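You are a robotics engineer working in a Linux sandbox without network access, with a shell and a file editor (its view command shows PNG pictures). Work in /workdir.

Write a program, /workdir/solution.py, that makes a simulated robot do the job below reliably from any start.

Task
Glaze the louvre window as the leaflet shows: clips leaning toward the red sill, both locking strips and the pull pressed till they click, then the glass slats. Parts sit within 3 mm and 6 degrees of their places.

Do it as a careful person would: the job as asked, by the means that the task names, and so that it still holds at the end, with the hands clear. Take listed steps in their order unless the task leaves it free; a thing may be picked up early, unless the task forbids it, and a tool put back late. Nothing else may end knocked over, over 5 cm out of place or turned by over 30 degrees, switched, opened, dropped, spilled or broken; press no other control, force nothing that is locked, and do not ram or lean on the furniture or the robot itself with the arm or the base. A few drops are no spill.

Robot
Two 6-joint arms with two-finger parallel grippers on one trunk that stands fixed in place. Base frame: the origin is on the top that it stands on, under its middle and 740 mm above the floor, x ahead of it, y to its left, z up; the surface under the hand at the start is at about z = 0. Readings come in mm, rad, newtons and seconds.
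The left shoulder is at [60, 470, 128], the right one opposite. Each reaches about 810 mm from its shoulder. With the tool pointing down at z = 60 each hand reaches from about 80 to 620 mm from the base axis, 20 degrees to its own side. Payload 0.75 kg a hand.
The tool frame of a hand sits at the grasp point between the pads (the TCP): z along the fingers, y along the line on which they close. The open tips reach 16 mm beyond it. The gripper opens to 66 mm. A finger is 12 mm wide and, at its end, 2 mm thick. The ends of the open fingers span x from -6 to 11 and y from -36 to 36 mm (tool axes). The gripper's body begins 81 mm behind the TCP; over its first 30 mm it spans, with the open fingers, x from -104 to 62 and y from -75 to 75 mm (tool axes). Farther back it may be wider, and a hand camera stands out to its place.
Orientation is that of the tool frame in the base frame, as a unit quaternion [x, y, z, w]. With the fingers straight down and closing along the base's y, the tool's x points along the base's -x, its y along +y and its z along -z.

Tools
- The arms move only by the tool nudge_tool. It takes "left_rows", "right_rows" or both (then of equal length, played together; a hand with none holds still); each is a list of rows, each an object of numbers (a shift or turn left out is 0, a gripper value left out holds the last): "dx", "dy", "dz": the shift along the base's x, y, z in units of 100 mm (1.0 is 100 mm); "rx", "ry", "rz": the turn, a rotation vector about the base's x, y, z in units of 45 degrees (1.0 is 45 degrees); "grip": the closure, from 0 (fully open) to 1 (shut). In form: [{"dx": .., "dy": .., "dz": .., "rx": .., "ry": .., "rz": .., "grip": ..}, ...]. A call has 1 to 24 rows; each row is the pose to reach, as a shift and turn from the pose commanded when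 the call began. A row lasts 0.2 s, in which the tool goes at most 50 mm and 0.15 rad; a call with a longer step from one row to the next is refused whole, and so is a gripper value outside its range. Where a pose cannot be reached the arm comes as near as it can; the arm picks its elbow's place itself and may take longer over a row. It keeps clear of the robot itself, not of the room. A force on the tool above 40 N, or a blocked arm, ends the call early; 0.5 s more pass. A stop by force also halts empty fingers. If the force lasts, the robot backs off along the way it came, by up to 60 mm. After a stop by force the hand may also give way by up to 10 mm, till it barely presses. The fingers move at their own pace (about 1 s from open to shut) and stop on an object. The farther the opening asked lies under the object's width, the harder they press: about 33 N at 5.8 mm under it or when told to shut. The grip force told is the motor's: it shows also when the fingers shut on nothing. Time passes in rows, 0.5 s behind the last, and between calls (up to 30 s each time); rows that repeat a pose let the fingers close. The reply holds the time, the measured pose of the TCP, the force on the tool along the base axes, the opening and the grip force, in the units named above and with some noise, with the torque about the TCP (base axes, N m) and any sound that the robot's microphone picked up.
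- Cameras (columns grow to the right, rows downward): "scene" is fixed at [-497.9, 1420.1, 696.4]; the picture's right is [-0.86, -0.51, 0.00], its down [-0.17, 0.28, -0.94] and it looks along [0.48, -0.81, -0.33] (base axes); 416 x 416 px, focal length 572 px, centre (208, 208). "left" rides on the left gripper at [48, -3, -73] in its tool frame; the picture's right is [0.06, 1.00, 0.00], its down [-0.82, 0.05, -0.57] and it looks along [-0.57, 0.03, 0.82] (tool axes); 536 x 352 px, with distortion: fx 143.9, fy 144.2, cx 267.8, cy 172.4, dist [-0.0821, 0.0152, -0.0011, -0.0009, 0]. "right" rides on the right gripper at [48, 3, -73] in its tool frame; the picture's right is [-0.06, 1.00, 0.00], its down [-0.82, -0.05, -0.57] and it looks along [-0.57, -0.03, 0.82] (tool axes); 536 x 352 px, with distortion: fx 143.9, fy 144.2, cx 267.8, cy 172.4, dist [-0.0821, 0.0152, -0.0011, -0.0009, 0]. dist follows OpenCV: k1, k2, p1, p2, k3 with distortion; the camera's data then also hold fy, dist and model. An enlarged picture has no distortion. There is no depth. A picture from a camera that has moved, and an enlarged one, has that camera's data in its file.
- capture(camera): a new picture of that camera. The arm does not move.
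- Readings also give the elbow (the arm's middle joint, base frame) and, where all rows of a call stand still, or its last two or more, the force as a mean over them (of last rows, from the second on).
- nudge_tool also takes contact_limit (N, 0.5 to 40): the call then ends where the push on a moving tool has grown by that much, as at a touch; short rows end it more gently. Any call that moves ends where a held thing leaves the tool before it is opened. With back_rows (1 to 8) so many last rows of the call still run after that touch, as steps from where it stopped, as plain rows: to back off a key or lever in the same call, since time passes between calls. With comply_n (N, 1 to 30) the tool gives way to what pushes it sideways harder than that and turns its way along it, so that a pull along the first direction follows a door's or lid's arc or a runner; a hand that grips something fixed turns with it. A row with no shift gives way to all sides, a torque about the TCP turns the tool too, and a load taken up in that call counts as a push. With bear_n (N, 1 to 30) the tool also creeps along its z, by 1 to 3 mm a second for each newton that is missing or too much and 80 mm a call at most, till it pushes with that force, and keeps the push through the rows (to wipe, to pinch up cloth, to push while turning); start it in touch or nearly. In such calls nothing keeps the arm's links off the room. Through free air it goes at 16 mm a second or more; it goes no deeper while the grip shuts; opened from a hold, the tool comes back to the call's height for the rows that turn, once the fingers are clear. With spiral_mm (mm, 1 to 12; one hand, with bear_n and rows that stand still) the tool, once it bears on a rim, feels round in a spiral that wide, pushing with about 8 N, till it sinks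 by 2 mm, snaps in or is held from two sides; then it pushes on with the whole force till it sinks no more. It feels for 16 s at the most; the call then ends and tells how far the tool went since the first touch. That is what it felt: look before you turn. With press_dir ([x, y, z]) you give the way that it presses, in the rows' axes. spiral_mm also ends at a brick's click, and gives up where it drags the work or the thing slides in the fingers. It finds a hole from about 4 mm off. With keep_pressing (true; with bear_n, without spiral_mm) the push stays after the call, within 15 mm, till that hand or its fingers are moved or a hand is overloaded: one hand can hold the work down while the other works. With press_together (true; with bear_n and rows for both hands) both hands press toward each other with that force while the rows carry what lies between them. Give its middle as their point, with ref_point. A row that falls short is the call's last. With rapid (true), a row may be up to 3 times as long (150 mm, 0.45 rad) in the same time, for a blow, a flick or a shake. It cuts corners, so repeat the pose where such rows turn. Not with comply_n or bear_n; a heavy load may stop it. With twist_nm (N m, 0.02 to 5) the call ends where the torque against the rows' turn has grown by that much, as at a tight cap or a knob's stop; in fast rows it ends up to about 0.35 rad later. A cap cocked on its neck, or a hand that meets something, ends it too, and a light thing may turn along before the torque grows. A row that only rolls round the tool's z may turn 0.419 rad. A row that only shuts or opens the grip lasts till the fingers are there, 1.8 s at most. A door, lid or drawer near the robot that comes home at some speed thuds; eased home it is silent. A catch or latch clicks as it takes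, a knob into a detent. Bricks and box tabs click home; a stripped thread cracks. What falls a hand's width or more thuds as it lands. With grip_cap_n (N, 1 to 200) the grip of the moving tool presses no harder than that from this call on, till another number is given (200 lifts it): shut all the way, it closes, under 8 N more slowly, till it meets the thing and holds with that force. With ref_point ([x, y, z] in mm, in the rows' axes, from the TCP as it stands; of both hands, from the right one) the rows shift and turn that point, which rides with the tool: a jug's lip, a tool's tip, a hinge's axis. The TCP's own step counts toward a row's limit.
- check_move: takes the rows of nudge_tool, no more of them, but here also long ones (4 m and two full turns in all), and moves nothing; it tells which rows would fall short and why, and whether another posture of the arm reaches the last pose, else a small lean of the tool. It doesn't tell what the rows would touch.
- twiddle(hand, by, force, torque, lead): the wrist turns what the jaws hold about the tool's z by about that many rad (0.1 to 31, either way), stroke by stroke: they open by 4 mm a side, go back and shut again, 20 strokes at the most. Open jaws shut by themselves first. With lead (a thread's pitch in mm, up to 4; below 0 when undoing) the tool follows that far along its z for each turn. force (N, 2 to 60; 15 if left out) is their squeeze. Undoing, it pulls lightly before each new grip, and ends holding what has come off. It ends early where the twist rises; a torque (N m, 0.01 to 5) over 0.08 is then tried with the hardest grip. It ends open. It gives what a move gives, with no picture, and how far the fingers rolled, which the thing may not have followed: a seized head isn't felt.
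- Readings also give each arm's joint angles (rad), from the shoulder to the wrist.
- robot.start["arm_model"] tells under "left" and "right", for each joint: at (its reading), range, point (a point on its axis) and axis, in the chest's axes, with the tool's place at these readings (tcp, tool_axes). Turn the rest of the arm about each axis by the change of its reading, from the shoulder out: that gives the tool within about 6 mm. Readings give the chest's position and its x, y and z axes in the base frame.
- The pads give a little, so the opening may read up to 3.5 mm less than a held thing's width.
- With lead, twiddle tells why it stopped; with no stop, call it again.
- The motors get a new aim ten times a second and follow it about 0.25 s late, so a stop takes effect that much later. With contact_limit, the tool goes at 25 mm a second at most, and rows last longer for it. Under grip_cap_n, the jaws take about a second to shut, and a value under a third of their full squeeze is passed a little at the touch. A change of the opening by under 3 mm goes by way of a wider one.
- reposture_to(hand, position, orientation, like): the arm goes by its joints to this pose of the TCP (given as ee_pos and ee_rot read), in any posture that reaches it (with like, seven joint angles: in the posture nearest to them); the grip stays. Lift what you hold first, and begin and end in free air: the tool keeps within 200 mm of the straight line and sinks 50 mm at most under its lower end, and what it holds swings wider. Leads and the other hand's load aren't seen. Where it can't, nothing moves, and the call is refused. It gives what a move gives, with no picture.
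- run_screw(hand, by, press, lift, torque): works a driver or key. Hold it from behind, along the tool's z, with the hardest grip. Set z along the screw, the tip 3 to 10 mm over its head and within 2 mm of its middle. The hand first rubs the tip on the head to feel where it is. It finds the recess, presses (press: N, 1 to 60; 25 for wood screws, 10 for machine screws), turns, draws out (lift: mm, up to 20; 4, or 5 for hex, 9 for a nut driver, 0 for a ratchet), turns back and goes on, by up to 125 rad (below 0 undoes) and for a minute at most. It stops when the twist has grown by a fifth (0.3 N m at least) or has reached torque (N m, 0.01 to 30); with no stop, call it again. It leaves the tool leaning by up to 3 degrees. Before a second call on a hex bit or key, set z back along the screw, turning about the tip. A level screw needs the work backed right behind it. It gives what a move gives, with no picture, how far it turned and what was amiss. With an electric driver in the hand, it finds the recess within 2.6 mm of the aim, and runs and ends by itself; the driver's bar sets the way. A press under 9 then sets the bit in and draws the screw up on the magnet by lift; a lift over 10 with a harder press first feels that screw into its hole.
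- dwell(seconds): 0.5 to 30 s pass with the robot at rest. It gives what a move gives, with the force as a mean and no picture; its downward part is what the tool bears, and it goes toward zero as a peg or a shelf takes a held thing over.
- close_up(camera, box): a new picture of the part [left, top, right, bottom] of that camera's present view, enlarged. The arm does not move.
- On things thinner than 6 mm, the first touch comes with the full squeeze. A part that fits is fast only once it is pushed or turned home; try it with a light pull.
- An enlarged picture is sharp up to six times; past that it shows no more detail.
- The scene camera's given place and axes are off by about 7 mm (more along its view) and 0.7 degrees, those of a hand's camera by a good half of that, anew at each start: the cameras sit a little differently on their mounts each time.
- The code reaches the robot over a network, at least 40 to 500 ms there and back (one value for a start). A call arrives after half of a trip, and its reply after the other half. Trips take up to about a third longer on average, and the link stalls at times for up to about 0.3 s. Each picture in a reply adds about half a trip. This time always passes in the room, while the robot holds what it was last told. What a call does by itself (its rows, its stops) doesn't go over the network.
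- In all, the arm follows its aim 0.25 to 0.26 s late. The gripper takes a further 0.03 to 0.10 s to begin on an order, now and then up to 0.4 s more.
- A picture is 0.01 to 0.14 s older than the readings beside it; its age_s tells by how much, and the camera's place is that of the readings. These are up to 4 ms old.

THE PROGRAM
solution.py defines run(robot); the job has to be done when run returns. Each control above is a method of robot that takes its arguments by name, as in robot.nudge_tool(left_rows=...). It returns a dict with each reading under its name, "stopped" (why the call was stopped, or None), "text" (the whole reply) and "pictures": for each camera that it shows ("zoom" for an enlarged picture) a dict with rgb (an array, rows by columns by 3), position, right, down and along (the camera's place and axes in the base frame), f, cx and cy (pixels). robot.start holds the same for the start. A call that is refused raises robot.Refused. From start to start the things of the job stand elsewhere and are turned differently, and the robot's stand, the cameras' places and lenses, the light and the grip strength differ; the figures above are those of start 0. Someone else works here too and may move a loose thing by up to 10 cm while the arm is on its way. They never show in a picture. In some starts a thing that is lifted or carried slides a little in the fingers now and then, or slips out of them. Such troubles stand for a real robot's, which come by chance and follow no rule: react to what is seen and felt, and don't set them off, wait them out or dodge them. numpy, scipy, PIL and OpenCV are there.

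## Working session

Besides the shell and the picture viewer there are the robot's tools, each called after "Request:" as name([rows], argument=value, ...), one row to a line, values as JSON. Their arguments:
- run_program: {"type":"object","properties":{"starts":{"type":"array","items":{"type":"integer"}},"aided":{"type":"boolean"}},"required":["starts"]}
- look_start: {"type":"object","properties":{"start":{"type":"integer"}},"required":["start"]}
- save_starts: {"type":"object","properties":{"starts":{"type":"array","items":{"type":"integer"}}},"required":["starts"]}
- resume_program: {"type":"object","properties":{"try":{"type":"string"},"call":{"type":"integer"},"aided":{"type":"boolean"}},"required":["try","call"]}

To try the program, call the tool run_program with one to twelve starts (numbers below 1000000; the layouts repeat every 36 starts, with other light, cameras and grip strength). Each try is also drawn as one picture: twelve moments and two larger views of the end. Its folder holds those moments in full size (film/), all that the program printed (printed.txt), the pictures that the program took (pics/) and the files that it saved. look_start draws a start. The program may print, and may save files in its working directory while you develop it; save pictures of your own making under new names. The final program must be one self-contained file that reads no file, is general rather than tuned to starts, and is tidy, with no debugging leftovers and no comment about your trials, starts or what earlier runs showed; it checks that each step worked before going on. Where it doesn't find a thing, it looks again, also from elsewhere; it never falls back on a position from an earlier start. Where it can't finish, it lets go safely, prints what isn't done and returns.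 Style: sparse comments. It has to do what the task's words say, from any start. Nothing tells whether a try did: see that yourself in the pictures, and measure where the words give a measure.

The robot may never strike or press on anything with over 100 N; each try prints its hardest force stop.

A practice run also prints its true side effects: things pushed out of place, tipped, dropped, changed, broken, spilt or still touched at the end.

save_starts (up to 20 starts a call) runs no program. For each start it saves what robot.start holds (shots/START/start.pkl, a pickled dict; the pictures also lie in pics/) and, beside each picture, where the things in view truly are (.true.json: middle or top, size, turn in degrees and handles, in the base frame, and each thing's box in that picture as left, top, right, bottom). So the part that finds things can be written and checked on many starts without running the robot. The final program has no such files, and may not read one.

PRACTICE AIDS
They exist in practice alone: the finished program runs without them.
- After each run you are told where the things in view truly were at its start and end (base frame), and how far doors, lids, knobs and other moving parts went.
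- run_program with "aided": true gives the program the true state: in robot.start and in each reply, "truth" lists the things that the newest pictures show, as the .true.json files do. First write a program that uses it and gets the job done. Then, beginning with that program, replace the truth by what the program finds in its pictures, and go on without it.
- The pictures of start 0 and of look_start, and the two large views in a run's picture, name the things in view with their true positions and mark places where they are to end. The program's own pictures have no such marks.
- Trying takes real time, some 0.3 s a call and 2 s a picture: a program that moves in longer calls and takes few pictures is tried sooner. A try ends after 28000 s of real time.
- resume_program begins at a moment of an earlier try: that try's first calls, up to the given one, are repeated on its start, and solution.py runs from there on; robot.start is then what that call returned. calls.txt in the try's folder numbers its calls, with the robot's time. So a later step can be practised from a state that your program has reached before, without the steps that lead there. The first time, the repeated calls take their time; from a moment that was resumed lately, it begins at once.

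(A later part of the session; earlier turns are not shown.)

```bash
cd /workdir; cat src/e_arm.py src/f_rig.py
```

```text
# ---------------------------------------------------------------- the arms

# How far a joint trails its command: fixed, by its load, by friction, and by friction under load.
LAG = np.array([(0, 0, -5.7, 0), (0, 2.8, -3, -1.2), (0, 2.9, -2, -1.3),
                (0, 11, -2.7, -2.5), (0, 4, -1.7, -2.5), (0, 0, -5.3, 0)]) * 1e-3
LAG_DOUBT = np.array([(1, 0, 1.5, 0), (1.5, .4, 1.5, .3), (2, .6, 2, .4),
                      (1, 2, 1, 1), (1, 1.5, 1, 1), (1, 0, 1.5, 0)])[..., None] ** 2 * np.eye(4) * 1e-6
LINK_BALLS = ((1, (0, 0, 0), 60), (1, (0, 0, 100), 35), (1, (0, 0, 160), 35), (1, (0, 0, 220), 40),
              (1, (20, 0, 285), 60), (2, (0, 0, 0), 55), (2, (0, 0, 60), 35), (2, (0, 0, 110), 30),
              (2, (0, 0, 160), 36), (2, (0, 0, 205), 38), (2, (0, 0, 255), 40), (2, (0, 0, 300), 42))
OPEN = 66.


class Arm:
    """One arm: its readings, its calibration and its motion."""

    def __init__(self, rig, name):
        self.rig, self.name, self.side = rig, name, 1 if name == 'left' else -1
        along = unit([-.5735, .034 * self.side, .8182])
        down = unit(np.cross(along, [.0595 * self.side, 1, 0]))
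        self.given_mount = pose(np.c_[np.cross(down, along), down, along], [47.7, -2.8 * self.side, -73.1])
        self.mount = self.given_mount
        self.errors = np.zeros(23)
        self.lag, self.lag_doubt = LAG, LAG_DOUBT
        self.camera_offsets = []
        self.aim = self.held = self.table = self.way_out = None
        self.update()
        self.sighted = self.q

    @property
    def other(self):
        return self.rig.arms[self.side > 0]

    @property
    def width(self):
        return self.rig.reading[self.name + '_gripper_width']

    @property
    def push(self):
        return self.rig.reading[self.name + '_force'][2]

    def update(self):
        """Joint values, made finer by the reading of the tool's pose."""
        reading, s = self.rig.reading, self.side
        q = np.array(reading[self.name + '_joint angles'])[[0, 1, 3, 4, 5, 6]] * [-s, 1, 1, -s, 1, -s]
        T = pose(Rotation.from_quat(reading[self.name + '_ee_rot']).as_matrix(), reading[self.name + '_ee_pos'])
        F, J, weight = forward(s, q), jacobian(s, q), spread(.1, .06) ** -2
        miss = np.r_[T[:3, 3] - F[:3, 3], untwist(T @ inv(F))[3:]]
        self.q = q + np.linalg.solve(J.T * weight @ J + np.eye(6) * 4e6, J.T @ (weight * miss))

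    def corrections(self, q, errors):
        """Joint offsets and flex, and the pose error of the arm's foot."""
        flex = np.r_[0, errors[6:11]] if errors.ndim == 1 else np.c_[np.zeros(len(errors)), errors[:, 6:11]]
        foot = pose(p=shoulder(self.side))
        return errors[..., :6] + flex * gravity(self.side, q), foot @ twist(errors[..., 11:17]) @ inv(foot)

    def tool(self, q=None, errors=None):
        """True pose of the tool at these joint readings."""
        q = self.q if q is None else q
        errors = self.errors if errors is None else errors
        offsets, foot = self.corrections(q, errors)
        return foot @ forward(self.side, q + offsets) @ twist(errors[..., 17:])

    def solve(self, T):
        """Joint readings at which the tool truly has this pose."""
        q = inverse(self.side, inv(self.corrections(self.q, self.errors)[1]) @ T @ inv(twist(self.errors[17:])))
        return q - self.corrections(q, self.errors)[0]

    def balls(self, q, width=None, held=None):
        hand = hand_balls(self.width if width is None else width)
        if held:
            part, grip = held
            hand = np.r_[hand, np.c_[apply(grip, part.balls[:, :3]), part.balls[:, 3]]]
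        links = chain(self.side, q + self.errors[:6])
        centres = [apply(links[..., k, :, :], [at]) for k, at, _ in LINK_BALLS]
        centres.append(apply(self.tool(q), hand[:, :3]))
        return np.concatenate(centres, -2), np.r_[[r for *_, r in LINK_BALLS], hand[:, 3]]

    def room(self, q, bodies, width=None, held=None, alone=False):
        """Gap (up to 30 mm) to the bodies and to the other arm; negative out of reach."""
        centres, radii = self.balls(q, width, held)
        gap = clearance(centres[..., 4:, :], radii[4:], bodies + FIXTURES)
        first = len(LINK_BALLS)
        gap = np.minimum(gap, ball_gap(centres[..., :5, :], radii[:5], centres[..., first - 1:, :], radii[first - 1:]))
        if not alone:
            gap = np.minimum(gap, ball_gap(centres, radii, *self.other.balls(self.other.q, held=self.other.held)))
        return np.where(slack(q) > 0, gap, -99)

    def sync(self):
        """Make the commanded pose known again by naming it outright."""
        aim = self.aim_for(self.q, np.zeros(6))
        T = forward(self.side, aim)
        self.rig.call('reposture_to', hand=self.name, position=T[:3, 3].tolist(),
                      orientation=Rotation.from_matrix(T[:3, :3]).as_quat().tolist())
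        self.aim = aim

    def loads(self, q, way):
        torque = gravity(self.side, q, self.held[0].mass if self.held else 0)
        return np.stack(np.broadcast_arrays(1., torque, way, way * abs(torque)), -1)

    def aim_for(self, q, way):
        """Command that makes up for sag and for friction in joints that move this way."""
        return q - (self.loads(q, way) * self.lag).sum(-1)

    def play(self, aims, opening=None, **options):
        """Command these joint values, one to a row."""
        rows = [self.aim]
        for aim in aims:
            a, b = forward(self.side, np.array([rows[-1], aim]))
            n = int(max(norm(a[:3, 3] - b[:3, 3]) / 47, angle(a, b) / 8.2)) + 1
            rows += list(np.linspace(rows[-1], aim, n + 1)[1:])
        rows = np.array(rows[1:])
        grip = {} if opening is None else {'grip': float(np.clip(1 - opening / OPEN, 0, 1))}
        while len(rows):
            start, T = forward(self.side, self.aim), forward(self.side, rows[:24])
            T = T[:np.r_[angle(T, start) > 160, True].argmax()]
            steps = np.c_[(T[:, :3, 3] - start[:3, 3]) / 100, untwist(T @ inv(start))[:, 3:] / (np.pi / 4)]
            steps = [dict(zip(('dx', 'dy', 'dz', 'rx', 'ry', 'rz'), step), **grip) for step in steps.tolist()]
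            reply = self.rig.call('nudge_tool', **{self.name + '_rows': steps}, **options)
            self.aim, rows = rows[len(T) - 1], rows[len(T):]
            if reply['stopped'] or 'out of reach' in reply['text']:
                self.sync()
                self.other.sync()
                raise Trouble(f"the {self.name} arm stopped: {reply['stopped'] or 'out of reach'}")

    def follow(self, path, pace=1., opening=None):
        """Run along a joint path, easing in and out of each leg."""
        aims = []
        for a, b in zip(path, path[1:]):
            T = forward(self.side, np.linspace(a, b, 30))
            length = np.r_[0, np.maximum(norm(np.diff(T[:, :3, 3], axis=0), axis=1) / 45,
                                         angle(T[1:], T[:-1]) / 7.8).cumsum()] / pace + np.arange(30) * 1e-6
            ease = min(1., length[-1] / 2)
            marks = np.r_[ease * .5, np.linspace(ease, length[-1] - ease, int(length[-1] - 2 * ease) + 2)[1:],
                          length[-1] - ease * .3, length[-1]][-2 if length[-1] < .7 else 0:]
            share = np.interp(marks, length, np.linspace(0, 1, 30))
            aims += list(self.aim_for(a + share[:, None] * (b - a), np.clip((b - a) / .004, -1, 1)))
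        self.play(aims + aims[-1:], opening)
        self.learn(b, np.clip((b - a) / .004, -1, 1))

    def glide(self, *targets, step=4., opening=None, free=True):
        """Move in straight lines through these poses of the tool; in free air, learn from the miss."""
        q, here, aims = self.q, self.tool(), []
        for T in targets:
            change = untwist(inv(here) @ T)
            n = int(max(norm(change[:3]), 120 * norm(change[3:])) / step) + 1
            path = np.r_[[q], self.solve(here @ twist(np.linspace(0, 1, n + 1)[1:, None] * change))]
            if slack(path[1:]).min() < -.06 or abs(np.diff(path, axis=0)).max() > .4:
                raise Trouble(f'the {self.name} arm does not reach')
            ways = np.clip(np.diff(path, axis=0) * n / .0015, -1, 1)
            aims += list(self.aim_for(path[1:], ways))
            q, here = path[-1], T
        self.play(aims + aims[-1:], opening)
        if free:
            self.learn(q, ways[-1])

    def learn(self, q, way):
        miss, loads = self.q - q, self.loads(q, way)
        cross = (self.lag_doubt @ loads[..., None])[..., 0]
        gain = cross * ((abs(way) > .99) * (abs(miss) < .02) / ((cross * loads).sum(1) + 1e-5))[:, None]
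        self.lag = self.lag + gain * miss[:, None]
        self.lag_doubt = self.lag_doubt - gain[:, :, None] * cross[:, None] + .005 * LAG_DOUBT

    def settle(self, T, points, tolerance, tries=4):
        """Glide to a pose, and again until these points of the tool are near enough to their places."""
        for _ in range(tries):
            self.glide(T)
            if norm(apply(self.tool(), points) - apply(T, points), axis=-1).max() < tolerance:
                break

    def back_off(self):
        """Leave close quarters by the way that was noted for it."""
        T, self.way_out = self.way_out, None
        if T is not None:
            self.glide(T, step=7, free=False)

    def fingers(self, opening):
        self.play([self.aim] * 2, opening)

    def route(self, goal, bodies):
        """A collision-free joint path, by way of one or two other postures if need be."""
        def room(q):
            return self.room(q, bodies, held=self.held)

        ends = np.array([self.q, goal])
        allowed = np.minimum(room(ends) - 1.5, 18)

        def free(a, b):
            n = int(abs(b - a) @ [40, 40, 35, 15, 20, 8]) + 3
            q = np.linspace(a, b, n)[1:-1]
            away = (abs(q[:, None] - ends) @ [400, 400, 350, 150, 200, 80])
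            need = np.minimum((allowed + .08 * away).min(1), 18)
            return all((room(q[k::4]) > need[k::4]).all() for k in range(min(4, len(q))))

        if free(*ends):
            return list(ends)
        tools = self.tool(ends)
        near = [self.solve(shift(z=up) @ tools @ shift(z=-back))
                for up, back in ((40, 0), (0, 50), (90, 0), (50, 50), (160, 0), (110, 70), (240, 0))]
        vias = np.r_[np.concatenate(near), [self.rest(), (near[4][0] + near[4][1]) / 2]]
        for attempt in range(3):
            if attempt:
                extra = ends[0] + RNG.random((40, 1)) * (ends[1] - ends[0]) + RNG.normal(size=(40, 6)) * .3 * attempt
                vias = np.r_[vias, extra - [0, .25, .1, 0, 0, 0]]
            vias = vias[room(vias) > 12]
            checked = {}

            def leg(i, j):
                if (i, j) not in checked:
                    checked[i, j] = free(nodes[i], nodes[j])
                return checked[i, j]

            nodes = np.r_[ends, vias]
            cost = (abs(nodes[:, None] - nodes) * [2, 2, 2, 1, 1, 1]).max(-1) + .3
            options = [(0, i, 1) for i in range(2, len(nodes))]
            options += [(0, i, j, 1) for i, j in product(range(2, len(nodes)), repeat=2) if i != j]
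            for option in sorted(options, key=lambda o: cost[o[:-1], o[1:]].sum()):
                if len(checked) > 150:
                    break
                if leg(*option[:2]) and leg(*option[-2:]) and leg(*option[1:3]):
                    return list(nodes[list(option)])
        raise Trouble(f'no free path for the {self.name} arm')

    def go(self, q, bodies, opening=None):
        self.way_out = None
        self.follow(self.route(q, bodies), .6 if self.held and self.held[0].mass > .1 else 1, opening)

    def facing(self, eye, target, roll, slant=7):
        """Joint values that put the camera at eye and the target above the fingertips in its picture."""
        ahead = unit(np.subtract(target, eye))
        side = unit(np.cross(ahead, -rz(roll)[..., :3, 0]))
        T = pose(np.stack([np.cross(side, ahead), side, ahead], -1), eye) @ ry(slant)
        return self.solve(T @ shift(*-self.mount[:3, 3]))

    def viewpoint(self, points, distance, bodies, dislike, hiding):
        """A free posture that shows the points from about this far; dislike rates directions to the eye."""
        target, n = points.mean(0), 4000
        toward = unit(RNG.normal(size=(n, 3)))
        toward[:, 2] = abs(toward[:, 2])
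        far = np.exp(abs(RNG.normal(size=n)) * .5)
        eyes = target + toward * (distance * far)[:, None]
        q = self.facing(eyes, target, RNG.uniform(0, 360, n), RNG.uniform(0, 20, n))
        cost = dislike(toward) + 1.5 * np.log(far) + .25 * (abs(q - self.q) * [2, 2, 2, 1, 1, 1]).max(1)
        order, best = np.flatnonzero(slack(q) > .04), []
        order = order[np.argsort(cost[order])]
        for first in range(0, len(order), 60):
            if len(best) < 40:
                k = order[first:first + 60]
                best += list(k[self.room(q[k], bodies) > 20])
        if not best:
            raise Trouble(f'the {self.name} camera has no viewpoint')
        centres, radii = self.other.balls(self.other.q)
        for k in best:
            tool = self.tool(q[k])
            seen = apply(inv(tool @ self.mount), points)
            hidden = (abs(seen[:, :2]) > seen[:, 2:] * (1.4, 1.15)).any(1)
            for solid, T in hiding + [(hand_solid(round(OPEN)), tool)]:
                hidden |= solid.hides(apply(inv(T), points), apply(inv(T), eyes[k]))
            ray, offset = unit(eyes[k] - points), centres[:, None] - points
            along = np.clip((offset * ray).sum(2), 0, norm(eyes[k] - target))
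            hidden |= (norm(offset - along[..., None] * ray, axis=2) < radii[:, None]).any(0)
            cost[k] += 5 * hidden.mean()
        return q[min(best, key=lambda k: cost[k])]

    def rest(self, turn=.1):
        return np.array([turn * self.side, -.55, 1.75, 0, 1.6, 0])


# ---------------------------------------------------------------- the robot and its calibration

# Per arm: joint offsets, joint flex, pose of its foot, and a rest that changes with the posture.
ARM_ERRORS = np.r_[.03, .025, .025, .05, .05, .05, .0008, .001, .005, .005, 1e-5, spread(3, .5), spread(.7, .17)]
WIDE_BOX = (90, 0, 446, 234)


class Rig:
    """The robot, with a Kalman filter over the arms' errors and the places of the frame and the tray."""

    def __init__(self, robot):
        self.robot, self.reading = robot, robot.start
        self.arms = [Arm(self, 'left'), Arm(self, 'right')]
        self.cov, self.marks, self.clicks = None, [np.eye(4), np.eye(4)], 0
        self.lens = {name: {k: v for k, v in picture.items() if k != 'rgb'}
                     for name, picture in robot.start['pictures'].items()}

    def ask(self, tool, **arguments):
        try:
            reply = getattr(self.robot, tool)(**arguments)
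        except self.robot.Refused as refusal:
            raise Trouble(f'{tool} was refused: {refusal}') from None
        heard = ' '.join(re.findall('heard:.*', reply['text']))
        self.clicks += heard.count('snap') + heard.count('click') - heard.count('pop')
        return reply

    def call(self, tool, **arguments):
        self.reading = self.ask(tool, **arguments)
        for arm in self.arms:
            arm.update()
        return self.reading

    def snap(self, arm, points=None, margin=8):
        """A picture of the wide view, or enlarged to hold these points."""
        window = WIDE_BOX
        if points is not None:
            seen, lens = apply(inv(arm.tool() @ arm.mount), points), self.lens[arm.name]
            xy = np.clip(seen[:, :2] / np.maximum(seen[:, 2:], 1), -1.5, 1.5)
            r2 = (xy * xy).sum(1, keepdims=True)
            uv = xy * (1 + r2 * (lens['dist'][0] + r2 * lens['dist'][1])) * lens['f'] + (lens['cx'], lens['cy'])
            half = np.clip(np.ptp(uv, axis=0) / 2 + margin, (40, 26), (200, 130))
            middle = np.clip((uv.min(0) + uv.max(0)) / 2, half, (536, 352) - half)
            window = np.r_[middle - half, middle + half].round(1)
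        picture = self.ask('close_up', camera=arm.name, box=[float(v) for v in window])['pictures']['zoom']
        return self.shot(arm, picture)

    def shot(self, arm, picture):
        R = Rotation.from_matrix(np.c_[picture['right'], picture['down'], picture['along']]).as_matrix()
        T = pose(R, picture['position']) @ inv(arm.given_mount)
        arm.camera_offsets.append(T[:3, 3] - forward(arm.side, arm.q)[:3, 3])
        arm.q = inverse(arm.side, shift(*-np.median(arm.camera_offsets, 0)) @ T)
        return Shot(arm, picture, arm.q)

    @property
    def frame(self):
        return self.marks[0]

    def doubt(self, mm, degrees, anew=None, mark=0):
        k = slice(46 + 3 * mark, 49 + 3 * mark)
        if anew is not None:
            self.marks[mark] = anew
            self.cov[k], self.cov[:, k] = 0, 0
        self.cov[k, k] += np.diag([mm, mm, np.radians(degrees)]) ** 2

    def sight(self, shot, solid=FRAME, bodies=(), guess=None):
        """Fit the frame or the tray in a shot and learn from it; tells whether it was there."""
        arm, mark = shot.arm, int(solid is TRAY)
        first, place = 0 if arm.side > 0 else 23, self.marks[mark]
        own, rest = np.r_[first:first + 23, 46 + 3 * mark:49 + 3 * mark], slice(first + 17, first + 23)
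        kept = np.exp(-abs(shot.q - arm.sighted) @ [3, 3, 3, 1.5, 1.5, 1])
        arm.sighted = shot.q
        arm.errors[17:] *= kept
        self.cov[rest] *= kept
        self.cov[:, rest] *= kept
        self.cov[rest, rest] += np.diag(ARM_ERRORS[17:] ** 2 * (1.02 - kept ** 2))
        shot.place()
        before = shot.camera

        def moved(T, change):
            return shift(change[..., 0], change[..., 1]) @ T @ spin(2, change[..., 2])

        def view(change):
            """How the thing would seem moved, about the camera, after this change of state."""
            camera = arm.tool(shot.q, arm.errors + change[..., :23]) @ arm.mount
            return untwist(inv(camera) @ moved(place, change[..., 23:]) @ inv(place) @ before)

        H = view(np.eye(26) * 1e-5).T / 1e-5
        cross = self.cov[:, own] @ H.T
        expected = H @ cross[own]
        if guess is None:
            T, quality, left = fit(solid, place, [shot], expected, before, bodies=bodies)
        else:
            guess = fit(FRAME_FACE, guess, [shot], spread((8, 8, 12), 2.5), tint='top', bodies=bodies, starts=100)[0]
            T, quality, left = fit(solid, guess, [shot], spread(3, .6), bodies=bodies)
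            left = adjoint(inv(before) @ guess @ shift(*solid.middle), left)
        measured, change = untwist(inv(before) @ T @ inv(place) @ before), np.zeros(len(self.cov))
        self.last = quality, measured, expected + left
        if quality < .58 or measured @ np.linalg.solve(expected + left, measured) > 45:
            return False
        gain = cross @ np.linalg.inv(expected if guess is None else expected + left)
        for _ in range(4):
            change = gain @ (measured - view(change[own]) + H @ change[own])
        self.cov -= gain @ (expected - left if guess is None else expected + left) @ gain.T
        for k, each in enumerate(self.arms):
            each.errors = each.errors + change[23 * k:23 * k + 23]
        self.marks = [moved(T, step) for T, step in zip(self.marks, change[46:].reshape(2, 3))]
        shot.place()
        return True

    def calibrate(self, shots):
        """Camera mounts, the arms' errors and the frame's place from the first pictures."""
        self.cov = np.diag(np.r_[ARM_ERRORS, ARM_ERRORS, np.ones(6)] ** 2)
        for arm in self.arms:
            own = [shot for shot in shots if shot.arm is arm]
            arm.table, arm.errors = table_colour(own), np.zeros(23)
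            arm.mount, quality = find_mount(arm, own)
            if quality < .5:
                arm.mount = arm.given_mount
                raise Trouble(f'the {arm.name} camera does not make out its fingers')
        for shot in shots:
            shot.place()
        score, frame = max((spot_frame([shot]) for shot in shots), key=lambda found: found[0])
        if score < .45:
            raise Trouble('the frame is not in sight')
        self.doubt(40, 8, frame)
        yaws = np.degrees(np.arctan2(frame[1, 0], frame[0, 0])) + np.arange(-12, 13, 4)
        spotted = sorted(((*spot_frame([shot], yaws), shot) for shot in shots), key=lambda found: -found[0])
        used = []
        for score, guess, shot in spotted:
            before = shot.camera
            shot.place()
            guess = shot.camera @ inv(before) @ guess
            if score > .3 and norm(guess[:3, 3] - self.frame[:3, 3]) < 110 and self.sight(shot, guess=guess):
                used.append(shot)
        used += [shot for shot in shots if used and shot not in used and self.sight(shot)]
        if min(sum(shot.arm is arm for shot in used) for arm in self.arms) < 2:
            raise Trouble('the frame was not made out well enough')
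```

```bash
cd /workdir; cat src/g_plan.py src/h_job.py
```

```text
# ---------------------------------------------------------------- choosing how to hold a part

PICK_PLAY, PLACE_PLAY = 13, 7
STANDOFF = 45
HANDOVER_COST = 4.
DIP = 5


def rate(arm, tools, widths, bodies, least=2.5):
    """Cost of working through each row of tool poses; infinite where the arm cannot."""
    cost = np.full(len(tools), np.inf)
    k = np.flatnonzero(tools[:, 0, 2, 2] < -.35)
    q = arm.solve(tools[k])
    limits = slack(q).min(1)
    smooth = (limits > .03) & (abs(np.diff(q, axis=1)).max((1, 2), initial=0) < .9)
    for width in np.unique(widths[k[smooth]]):
        use = smooth & (widths[k] == width)
        gap = arm.room(q[use], bodies, width, alone=True).min(1)
        strain = ramp(limits[use], .3, .03) ** 2 + 8 * ramp(q[use, :, 2].min(1), .9, LOWEST[2]) ** 2
        cost[k[use]] = np.where(gap > least, (np.maximum(9 - gap, 0) / 5.3) ** 2 + strain, np.inf)
    return cost


def picking(arm, tools, openings, bodies, least=2.5):
    """Cost of taking a part up with each of these poses of the tool."""
    rows = np.stack([tools, tools @ shift(z=-15), tools @ shift(z=-STANDOFF), shift(z=50) @ tools], 1)
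    return rate(arm, rows, openings, bodies, least)


def snatching(arms, kind, T, bodies):
    """Arm, grip, width and opening for getting a part out of a tight spot in any way."""
    grips = (kind.grips @ inv(kind.turns)[:, None]).reshape(-1, 4, 4)
    widths, costs = np.tile(kind.widths, len(kind.turns)), np.tile(kind.costs, len(kind.turns))
    if kind.spine:
        grips, widths, costs = map(np.concatenate, zip((grips, widths, costs), kind.rough_grips(T)))
    options = []
    for arm, play in product(arms, (12, 7)):
        total = picking(arm, T @ inv(grips), widths + play, bodies, -2) + costs - play / 5
        k = total.argmin()
        options.append((total[k], arm, grips[k], widths[k], widths[k] + play))
    cost, *choice = min(options, key=lambda option: option[0])
    LOG('   snatch %.1f' % cost, choice[0].name, apply(inv(choice[1]), PAD).round(), (T @ inv(choice[1]))[:3, 2], *choice[2:])
    if cost == np.inf:
        raise Trouble(f'no hand gets at the {kind.name}')
    return choice


def dipped(end, x, degrees, y=0, swing=0):
    """A slat's change of pose about the lower corner of one end, which is moved outward by x."""
    corner = np.array([116 * end, 0, -45])
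    return shift(x * end, y) @ shift(*corner) @ rz(swing) @ ry(degrees * end) @ shift(*-corner)


def placing(arm, kind, grips, widths, goal, bodies, least):
    """Cost [turn, grip] of setting the part into its place."""
    stages = [shift(z=up) for up in (1.5, kind.travel, kind.travel + 35, kind.aloft)]
    if kind is SLAT:
        stages[1:3] = [shift(z=kind.travel) @ dipped(end, -5, DIP) for end in (-1, 1)]
    tools, *above = [((goal @ stage @ kind.turns)[:, None] @ inv(grips)).reshape(-1, 4, 4) for stage in stages]
    rows = np.stack([tools, *above, tools @ shift(z=-35)], 1)
    cost = rate(arm, rows, np.tile(widths + PLACE_PLAY, len(kind.turns)), bodies, least)
    lean = np.degrees(np.arccos(np.clip(-tools[:, :3, 2] @ goal[:3, 2], -1, 1)))
    tips = apply(inv(tools), apply(goal, kind.tips.mean(0)))
    cost += (lean / 40) ** 2 + (norm(tips[:, :2] - PAD[:2], axis=1) / 40) ** 2 + .4 * (tips[:, 0] < PAD[0] - 5)
    return cost.reshape(len(kind.turns), -1)


def passing(kind, grips, widths, takers):
    """For each grip, the cost of going on with the best of the other hand's grips, and that grip."""
    costs, chosen = np.full(len(grips), np.inf), [None] * len(grips)
    hands = np.array([hand_balls(width + PLACE_PLAY) for width in widths])
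    centres = apply(inv(grips), hands[..., :3])
    for cost, grip, width in takers:
        hand = hand_balls(width + PICK_PLAY + 4)
        for turned in grip @ kind.turns[::1 + len(kind.turns) // 9]:
            apart = np.degrees(np.arccos(np.clip(grips[:, 2, :3] @ turned[2, :3], -1, 1)))
            total = cost + HANDOVER_COST + ((apart - 130) / 70) ** 2
            k = np.flatnonzero((apart > 70) & (total < costs))
            gap = ball_gap(centres[k], hands[0, :, 3], apply(inv(turned), hand[:, :3]), hand[:, 3])
            total = total[k] + np.where(gap > 4, 1.5 * ramp(gap, 10, 4), np.inf)
            for i, value in zip(k, total):
                if value < costs[i]:
                    costs[i], chosen[i] = value, (turned, width)
    return costs, chosen


class Plan:
    """What it costs each arm to bring a part to its place from a given grip, with up to two hand-overs."""

    def __init__(self, arms, kind, goal, bodies):
        self.arms, self.kind, self.goal, self.bodies = arms, kind, goal, bodies
        for self.least in (-2, -6, -12):
            self.known = {}
            if sum(len(self.takers(arm, 0)) for arm in arms) > 3:
                break

    def takers(self, arm, hops):
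        kind = self.kind
        if (arm, hops) not in self.known:
            costs = self.onward(arm, kind.grips, kind.widths, hops)[0] + kind.costs
            best = np.argsort(costs)[:40]
            self.known[arm, hops] = [(costs[k], kind.grips[k], kind.widths[k]) for k in best if costs[k] < np.inf]
        return self.known[arm, hops]

    def onward(self, arm, grips, widths, hops):
        if hops:
            return passing(self.kind, grips, widths, self.takers(arm.other, hops - 1))
        costs = placing(arm, self.kind, grips, widths, self.goal, self.bodies, self.least)
        return costs.min(0), self.kind.turns[costs.argmin(0)]

    def first(self, T, bodies):
        """Cost, arm, grip, width and opening for taking up a part that lies at T."""
        kind, best = self.kind, (np.inf,)
        tools = ((T @ kind.turns)[:, None] @ inv(kind.grips)).reshape(-1, 4, 4)
        for play, extra in ((PICK_PLAY, 0), (8, 1.5)):
            for arm in self.arms:
                picks = picking(arm, tools, np.tile(kind.widths + play, len(kind.turns)), bodies)
                picks = picks.reshape(len(kind.turns), -1) + kind.costs + extra
                k = np.flatnonzero(picks.min(0) < np.inf)
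                for hops in range(3):
                    if len(k) and picks.min() + hops * HANDOVER_COST < best[0]:
                        costs = picks.min(0)[k] + self.onward(arm, kind.grips[k], kind.widths[k], hops)[0]
                        g = k[costs.argmin()]
                        if costs.min() < best[0]:
                            grip = kind.grips[g] @ inv(kind.turns[picks[:, g].argmin()])
                            best = costs.min(), arm, grip, kind.widths[g], kind.widths[g] + play
        return best


def meeting(giver, taker_grip, width, bodies):
    """A posture of the giver from which the other hand can take the part."""
    (kind, grip), taker, n = giver.held, giver.other, 4000
    R = Rotation.from_quat(RNG.normal(size=(n, 4))).as_matrix()
    T = pose(R, RNG.uniform((200, -150, 130), (450, 150, 260), (n, 3))) @ shift(*-kind.centre)
    tools, taking = T @ inv(grip), T @ inv(taker_grip)
    give = giver.solve(np.stack([tools, tools @ shift(z=-STANDOFF)], 1))
    take = taker.solve(np.stack([taking, taking @ shift(z=-STANDOFF)], 1))
    limits = np.minimum(slack(give), slack(take)).min(1)
    jump = np.maximum(abs(np.diff(give, axis=1)), abs(np.diff(take, axis=1))).max((1, 2))
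    cost = np.where(limits > .08, 3 * ramp(limits, .45, .08) + 2 * jump + T[:, 2, 3] / 150, np.inf)
    for hand in (tools, taking):
        lever = apply(T, kind.centre) - apply(hand, PAD)
        cost += .2 * kind.mass * norm(lever[:, :2], axis=1) + .7 * hand[:, 2, 2]
    for k in np.argsort(cost)[:60]:
        if cost[k] < np.inf and min(giver.room(give[k], bodies, held=giver.held, alone=True).min(),
                                    taker.room(take[k], bodies, width + PICK_PLAY, alone=True).min()) > 20:
            return give[k, 0]
    raise Trouble(f'the hands cannot meet to pass the {kind.name}')


# ---------------------------------------------------------------- looking about

# Eye, target and roll of the left camera for a look round; the right one mirrors them.
SURVEY = (((320, 220, 410), (330, 50), 0), ((190, 70, 400), (360, 0), 60), ((330, 160, 370), (340, -10), -140),
          ((370, 320, 410), (540, 250), -30), ((200, 330, 400), (150, 200), -60), ((360, 500, 400), (380, 470), 0))
UNSEEN = [(Solid([box((100, 480), (-300, 650), (0, 110)), box((480, 850), (-250, 450), (0, 270))]), shift())]
LOOSE_FITS = (PULL.solid, SLAT.solid)


class Part:
    def __init__(self, kind, T):
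        self.kind, self.T, self.home, self.place, self.tries = kind, T, T, None, 0

    def corners(self, grow):
        return box(*zip(self.kind.solid.low - grow, self.kind.solid.high + grow), self.T)

    def points(self):
        return apply(self.T, self.kind.balls[:, :3])


class Scene:
    """What is known to be on the table, and the looks that tell it."""

    def __init__(self, robot):
        self.rig = Rig(robot)
        self.arms = self.rig.arms
        self.parts, self.furniture, self.spots, self.carried = [], [], [], None
        self.frame_lost = self.frame_fresh = False

    def fitted(self, *but):
        """The parts that are in, in the frame's axes."""
        return [(part.kind.solid, PLACES[part.place][1] @ part.kind.seat) for part in self.parts
                if part.place is not None and part not in but]

    def surroundings(self, *but):
        return self.furniture + [(part.kind.solid, part.T) for part in self.parts
                                 if part.place is None and part not in but and part is not self.carried]

    def bodies(self, *but):
        window = [(FRAME, np.eye(4))] + self.fitted(*but)
        return [(solid, self.rig.frame @ T) for solid, T in window] + self.surroundings(*but)

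    def window(self, *but):
        """The frame as one solid with its clips and strips."""
        return joined([(FRAME, np.eye(4))] + [body for body in self.fitted(*but) if body[0] not in LOOSE_FITS])

    def screens(self, frame, *but):
        """What may hide that solid, if the frame is here."""
        return [(solid, frame @ T) for solid, T in self.fitted(*but) if solid in LOOSE_FITS] + self.surroundings(*but)

    def park(self, arm, clear_of=None):
        """Move an arm aside, also from a posture that the other is to take."""
        for turn in (.1, .8, 1.5):
            q = arm.rest(turn)
            if clear_of is None or ball_gap(*arm.balls(q), *arm.other.balls(clear_of)) > 70:
                break
        if abs(arm.q - q).max() > .1:
            arm.go(q, self.bodies())

    def look_round(self, bodies, jitter=0):
        left, right = self.arms
        shots = []
        for arm, stops in ((right, SURVEY[3:]), (left, SURVEY), (right, SURVEY[:3])):
            for eye, target, roll in stops:
                mirror = np.array([1, arm.side, 1])
                eye = (eye + RNG.uniform(-jitter, jitter, 3) * (1, 1, 0)) * mirror
                try:
                    arm.go(arm.facing(eye, np.r_[target, 0] * mirror, roll * arm.side), bodies, OPEN)
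                except Trouble:
                    continue
                shots.append(self.rig.snap(arm))
        return shots

    def take_stock(self):
        """Calibrate, and find the frame, the leaflet, the holders and the parts."""
        rig, shots = self.rig, []
        for arm in self.arms:
            arm.sync()
        for jitter in (0, 30, 50):
            shots = self.look_round(UNSEEN, jitter) + shots[:12]
            try:
                rig.calibrate(shots)
                break
            except Trouble:
                if jitter == 50:
                    raise
        for shot in shots:
            shot.place()
        score, T = spot_leaflet(shots, self.bodies())
        if score > 1:
            self.furniture.append((LEAFLET, T))
        score, T = spot_holder(TRAY, shots, self.bodies())
        if score > .3:
            rig.doubt(8, 3, T, 1)
            for shot in best_shots(shots, TRAY, T, self.bodies(), 7):
                rig.sight(shot, TRAY, self.bodies())
            for shot in shots:
                shot.place()
            self.furniture.append((TRAY, rig.marks[1]))
        chart = Chart(shots, 6)
        self.spots = chart.xy[chart.table(130) > 0]
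        self.list_parts(shots)
        for solid, least in ((SLAT_RACK, .15), (PULL_RACK, .25), (STRIP_RACK, .1)):
            score, T = spot_holder(solid, shots, self.bodies())
            LOG('   holder', nameof(solid), '%.2f' % score, T[:2, 3].round())
            if score > least:
                self.furniture.append((solid, T))

    def list_parts(self, shots, kinds=(SLAT, STRIP, PULL, WHITE, BLACK), near=None):
        """Add the parts that are still missing and show in these shots."""
        for kind in kinds:
            while sum(part.kind is kind for part in self.parts) < sum(wanted is kind for wanted, _ in PLACES):
                T = find_part(kind, shots, self.bodies(), near)
                if T is None:
                    break
                self.parts.append(Part(kind, T))

    def view(self, arm, points, distance, dislike, but, window=None):
        """A picture of these points, from a direction that is not disliked."""
        for last in (False, False, True):
            try:
                arm.go(arm.viewpoint(points, distance, self.bodies(), dislike, self.bodies(but)), self.bodies(), OPEN)
                return self.rig.snap(arm, points if window is None else window)
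            except Trouble:
                if last:
                    raise

    def two_views(self, part, points, distance, window):
        arm = min(self.arms, key=lambda arm: abs(norm(shoulder(arm.side) - points.mean(0)) - 350)
                  + 300 * (arm.side * points[:, 1].mean() < -100))
        self.park(arm.other)
        length = part.T[:3, np.argmax(part.kind.solid.high - part.kind.solid.low)] * part.kind.long
        first = self.view(arm, points, distance, lambda toward: 3 * abs(toward[:, 2] - .9) + 2 * abs(toward @ length),
                          part, window)
        before = unit(first.camera[:3, 3] - points.mean(0))
        return [first, self.view(arm, points, distance, lambda toward: 2 * abs(toward[:, 2] - .85)
                                 + 4 * abs(toward @ before - .72) + 2 * abs(toward @ length), part, window)]

    def search(self, part):
        """Look for a part about where it was last."""
        near = apply(part.T, part.kind.centre) * (1, 1, 0)
        self.parts.remove(part)
        points = near + lathe(((130, 10), (50, 10)), 8)
        self.list_parts(self.two_views(part, points, 320, near + lathe(((230, 0),), 8)), [part.kind], near)

    def locate(self, part):
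        """Measure a loose part from close by, and let it rest on what is under it."""
        kind = part.kind
        for _ in range(2):
            shots = self.two_views(part, part.points(), 130 + kind.solid.radius, part.corners(22))
            T, quality = seek(kind, shots, part.T, self.bodies(part))
            LOG('   seek', kind.name, '%.2f' % quality, apply(T, kind.solid.middle).round(1), 'tilt %.0f' % np.degrees(np.arccos(T[2, 2])), 'low %.1f' % apply(T, kind.solid.corners)[:, 2].min(), 'pic', len(PICS)); [keep('seek %.2f' % quality, shot, [(kind.solid, T)]) for shot in shots]
            if quality > GOOD_FIT:
                drops = np.arange(-9, 5.1, .5)
                points = apply(shift(z=drops) @ T, kind.solid.at[::3])
                free = (points[..., 2].min(1) > 0) & (clearance(points, 0, self.bodies(part)) > -1)
                part.T = shift(z=drops[free.argmax()] if free.any() and not free[0] else 0) @ T
                return
            if quality < .45:
                break
        self.search(part)
        raise Trouble(f'the {kind.name} is not where it was')

    def sight(self, shots, part):
        """Match these pictures to the frame; the part may be in the way."""
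        rig, window = self.rig, self.window(part)
        for doubt in (.7, 3):
            rig.doubt(doubt, doubt / 3)
            seen = [rig.sight(shot, window, self.screens(rig.frame, part) + [(part.kind.solid, part.T)]) for shot in shots]
            if seen[0]:
                break
        for shot in shots:
            shot.place()
        if not seen[0]:
            self.frame_lost = True
            raise Trouble('the frame is not where it was')

    def regain_frame(self, shots):
        """Find the frame in these pictures after it has moved."""
        rig, window, best = self.rig, self.window(), (0, None)
        roughs = rig.frame, spot_frame(shots)[1]
        for (x, y), rough in product(((0, 0), (-13, 0), (13, 0), (0, -13), (0, 13), (-26, 0), (26, 0)), roughs):
            guess = rough @ shift(x, y)
            T, quality, _ = fit(window, guess, shots, spread((4, 4, .1), (.02, .02, 1.5)), guess, spread(.8, .2),
                                bodies=self.screens(guess), starts=100)
            LOG('   regain %.2f' % quality, x, y, D6(rig.frame, T))
            best = max(best, (quality, T), key=lambda found: found[0])
            if quality > .68:
                break
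        if best[0] < .58:
            raise Trouble('the frame was not made out')
        rig.doubt(2, .7, shift(*best[1][:2, 3]) @ spin(2, np.arctan2(best[1][1, 0], best[1][0, 0])))
        for shot in shots:
            rig.sight(shot, window, self.screens(rig.frame))
        self.frame_lost, self.frame_fresh = False, True
```

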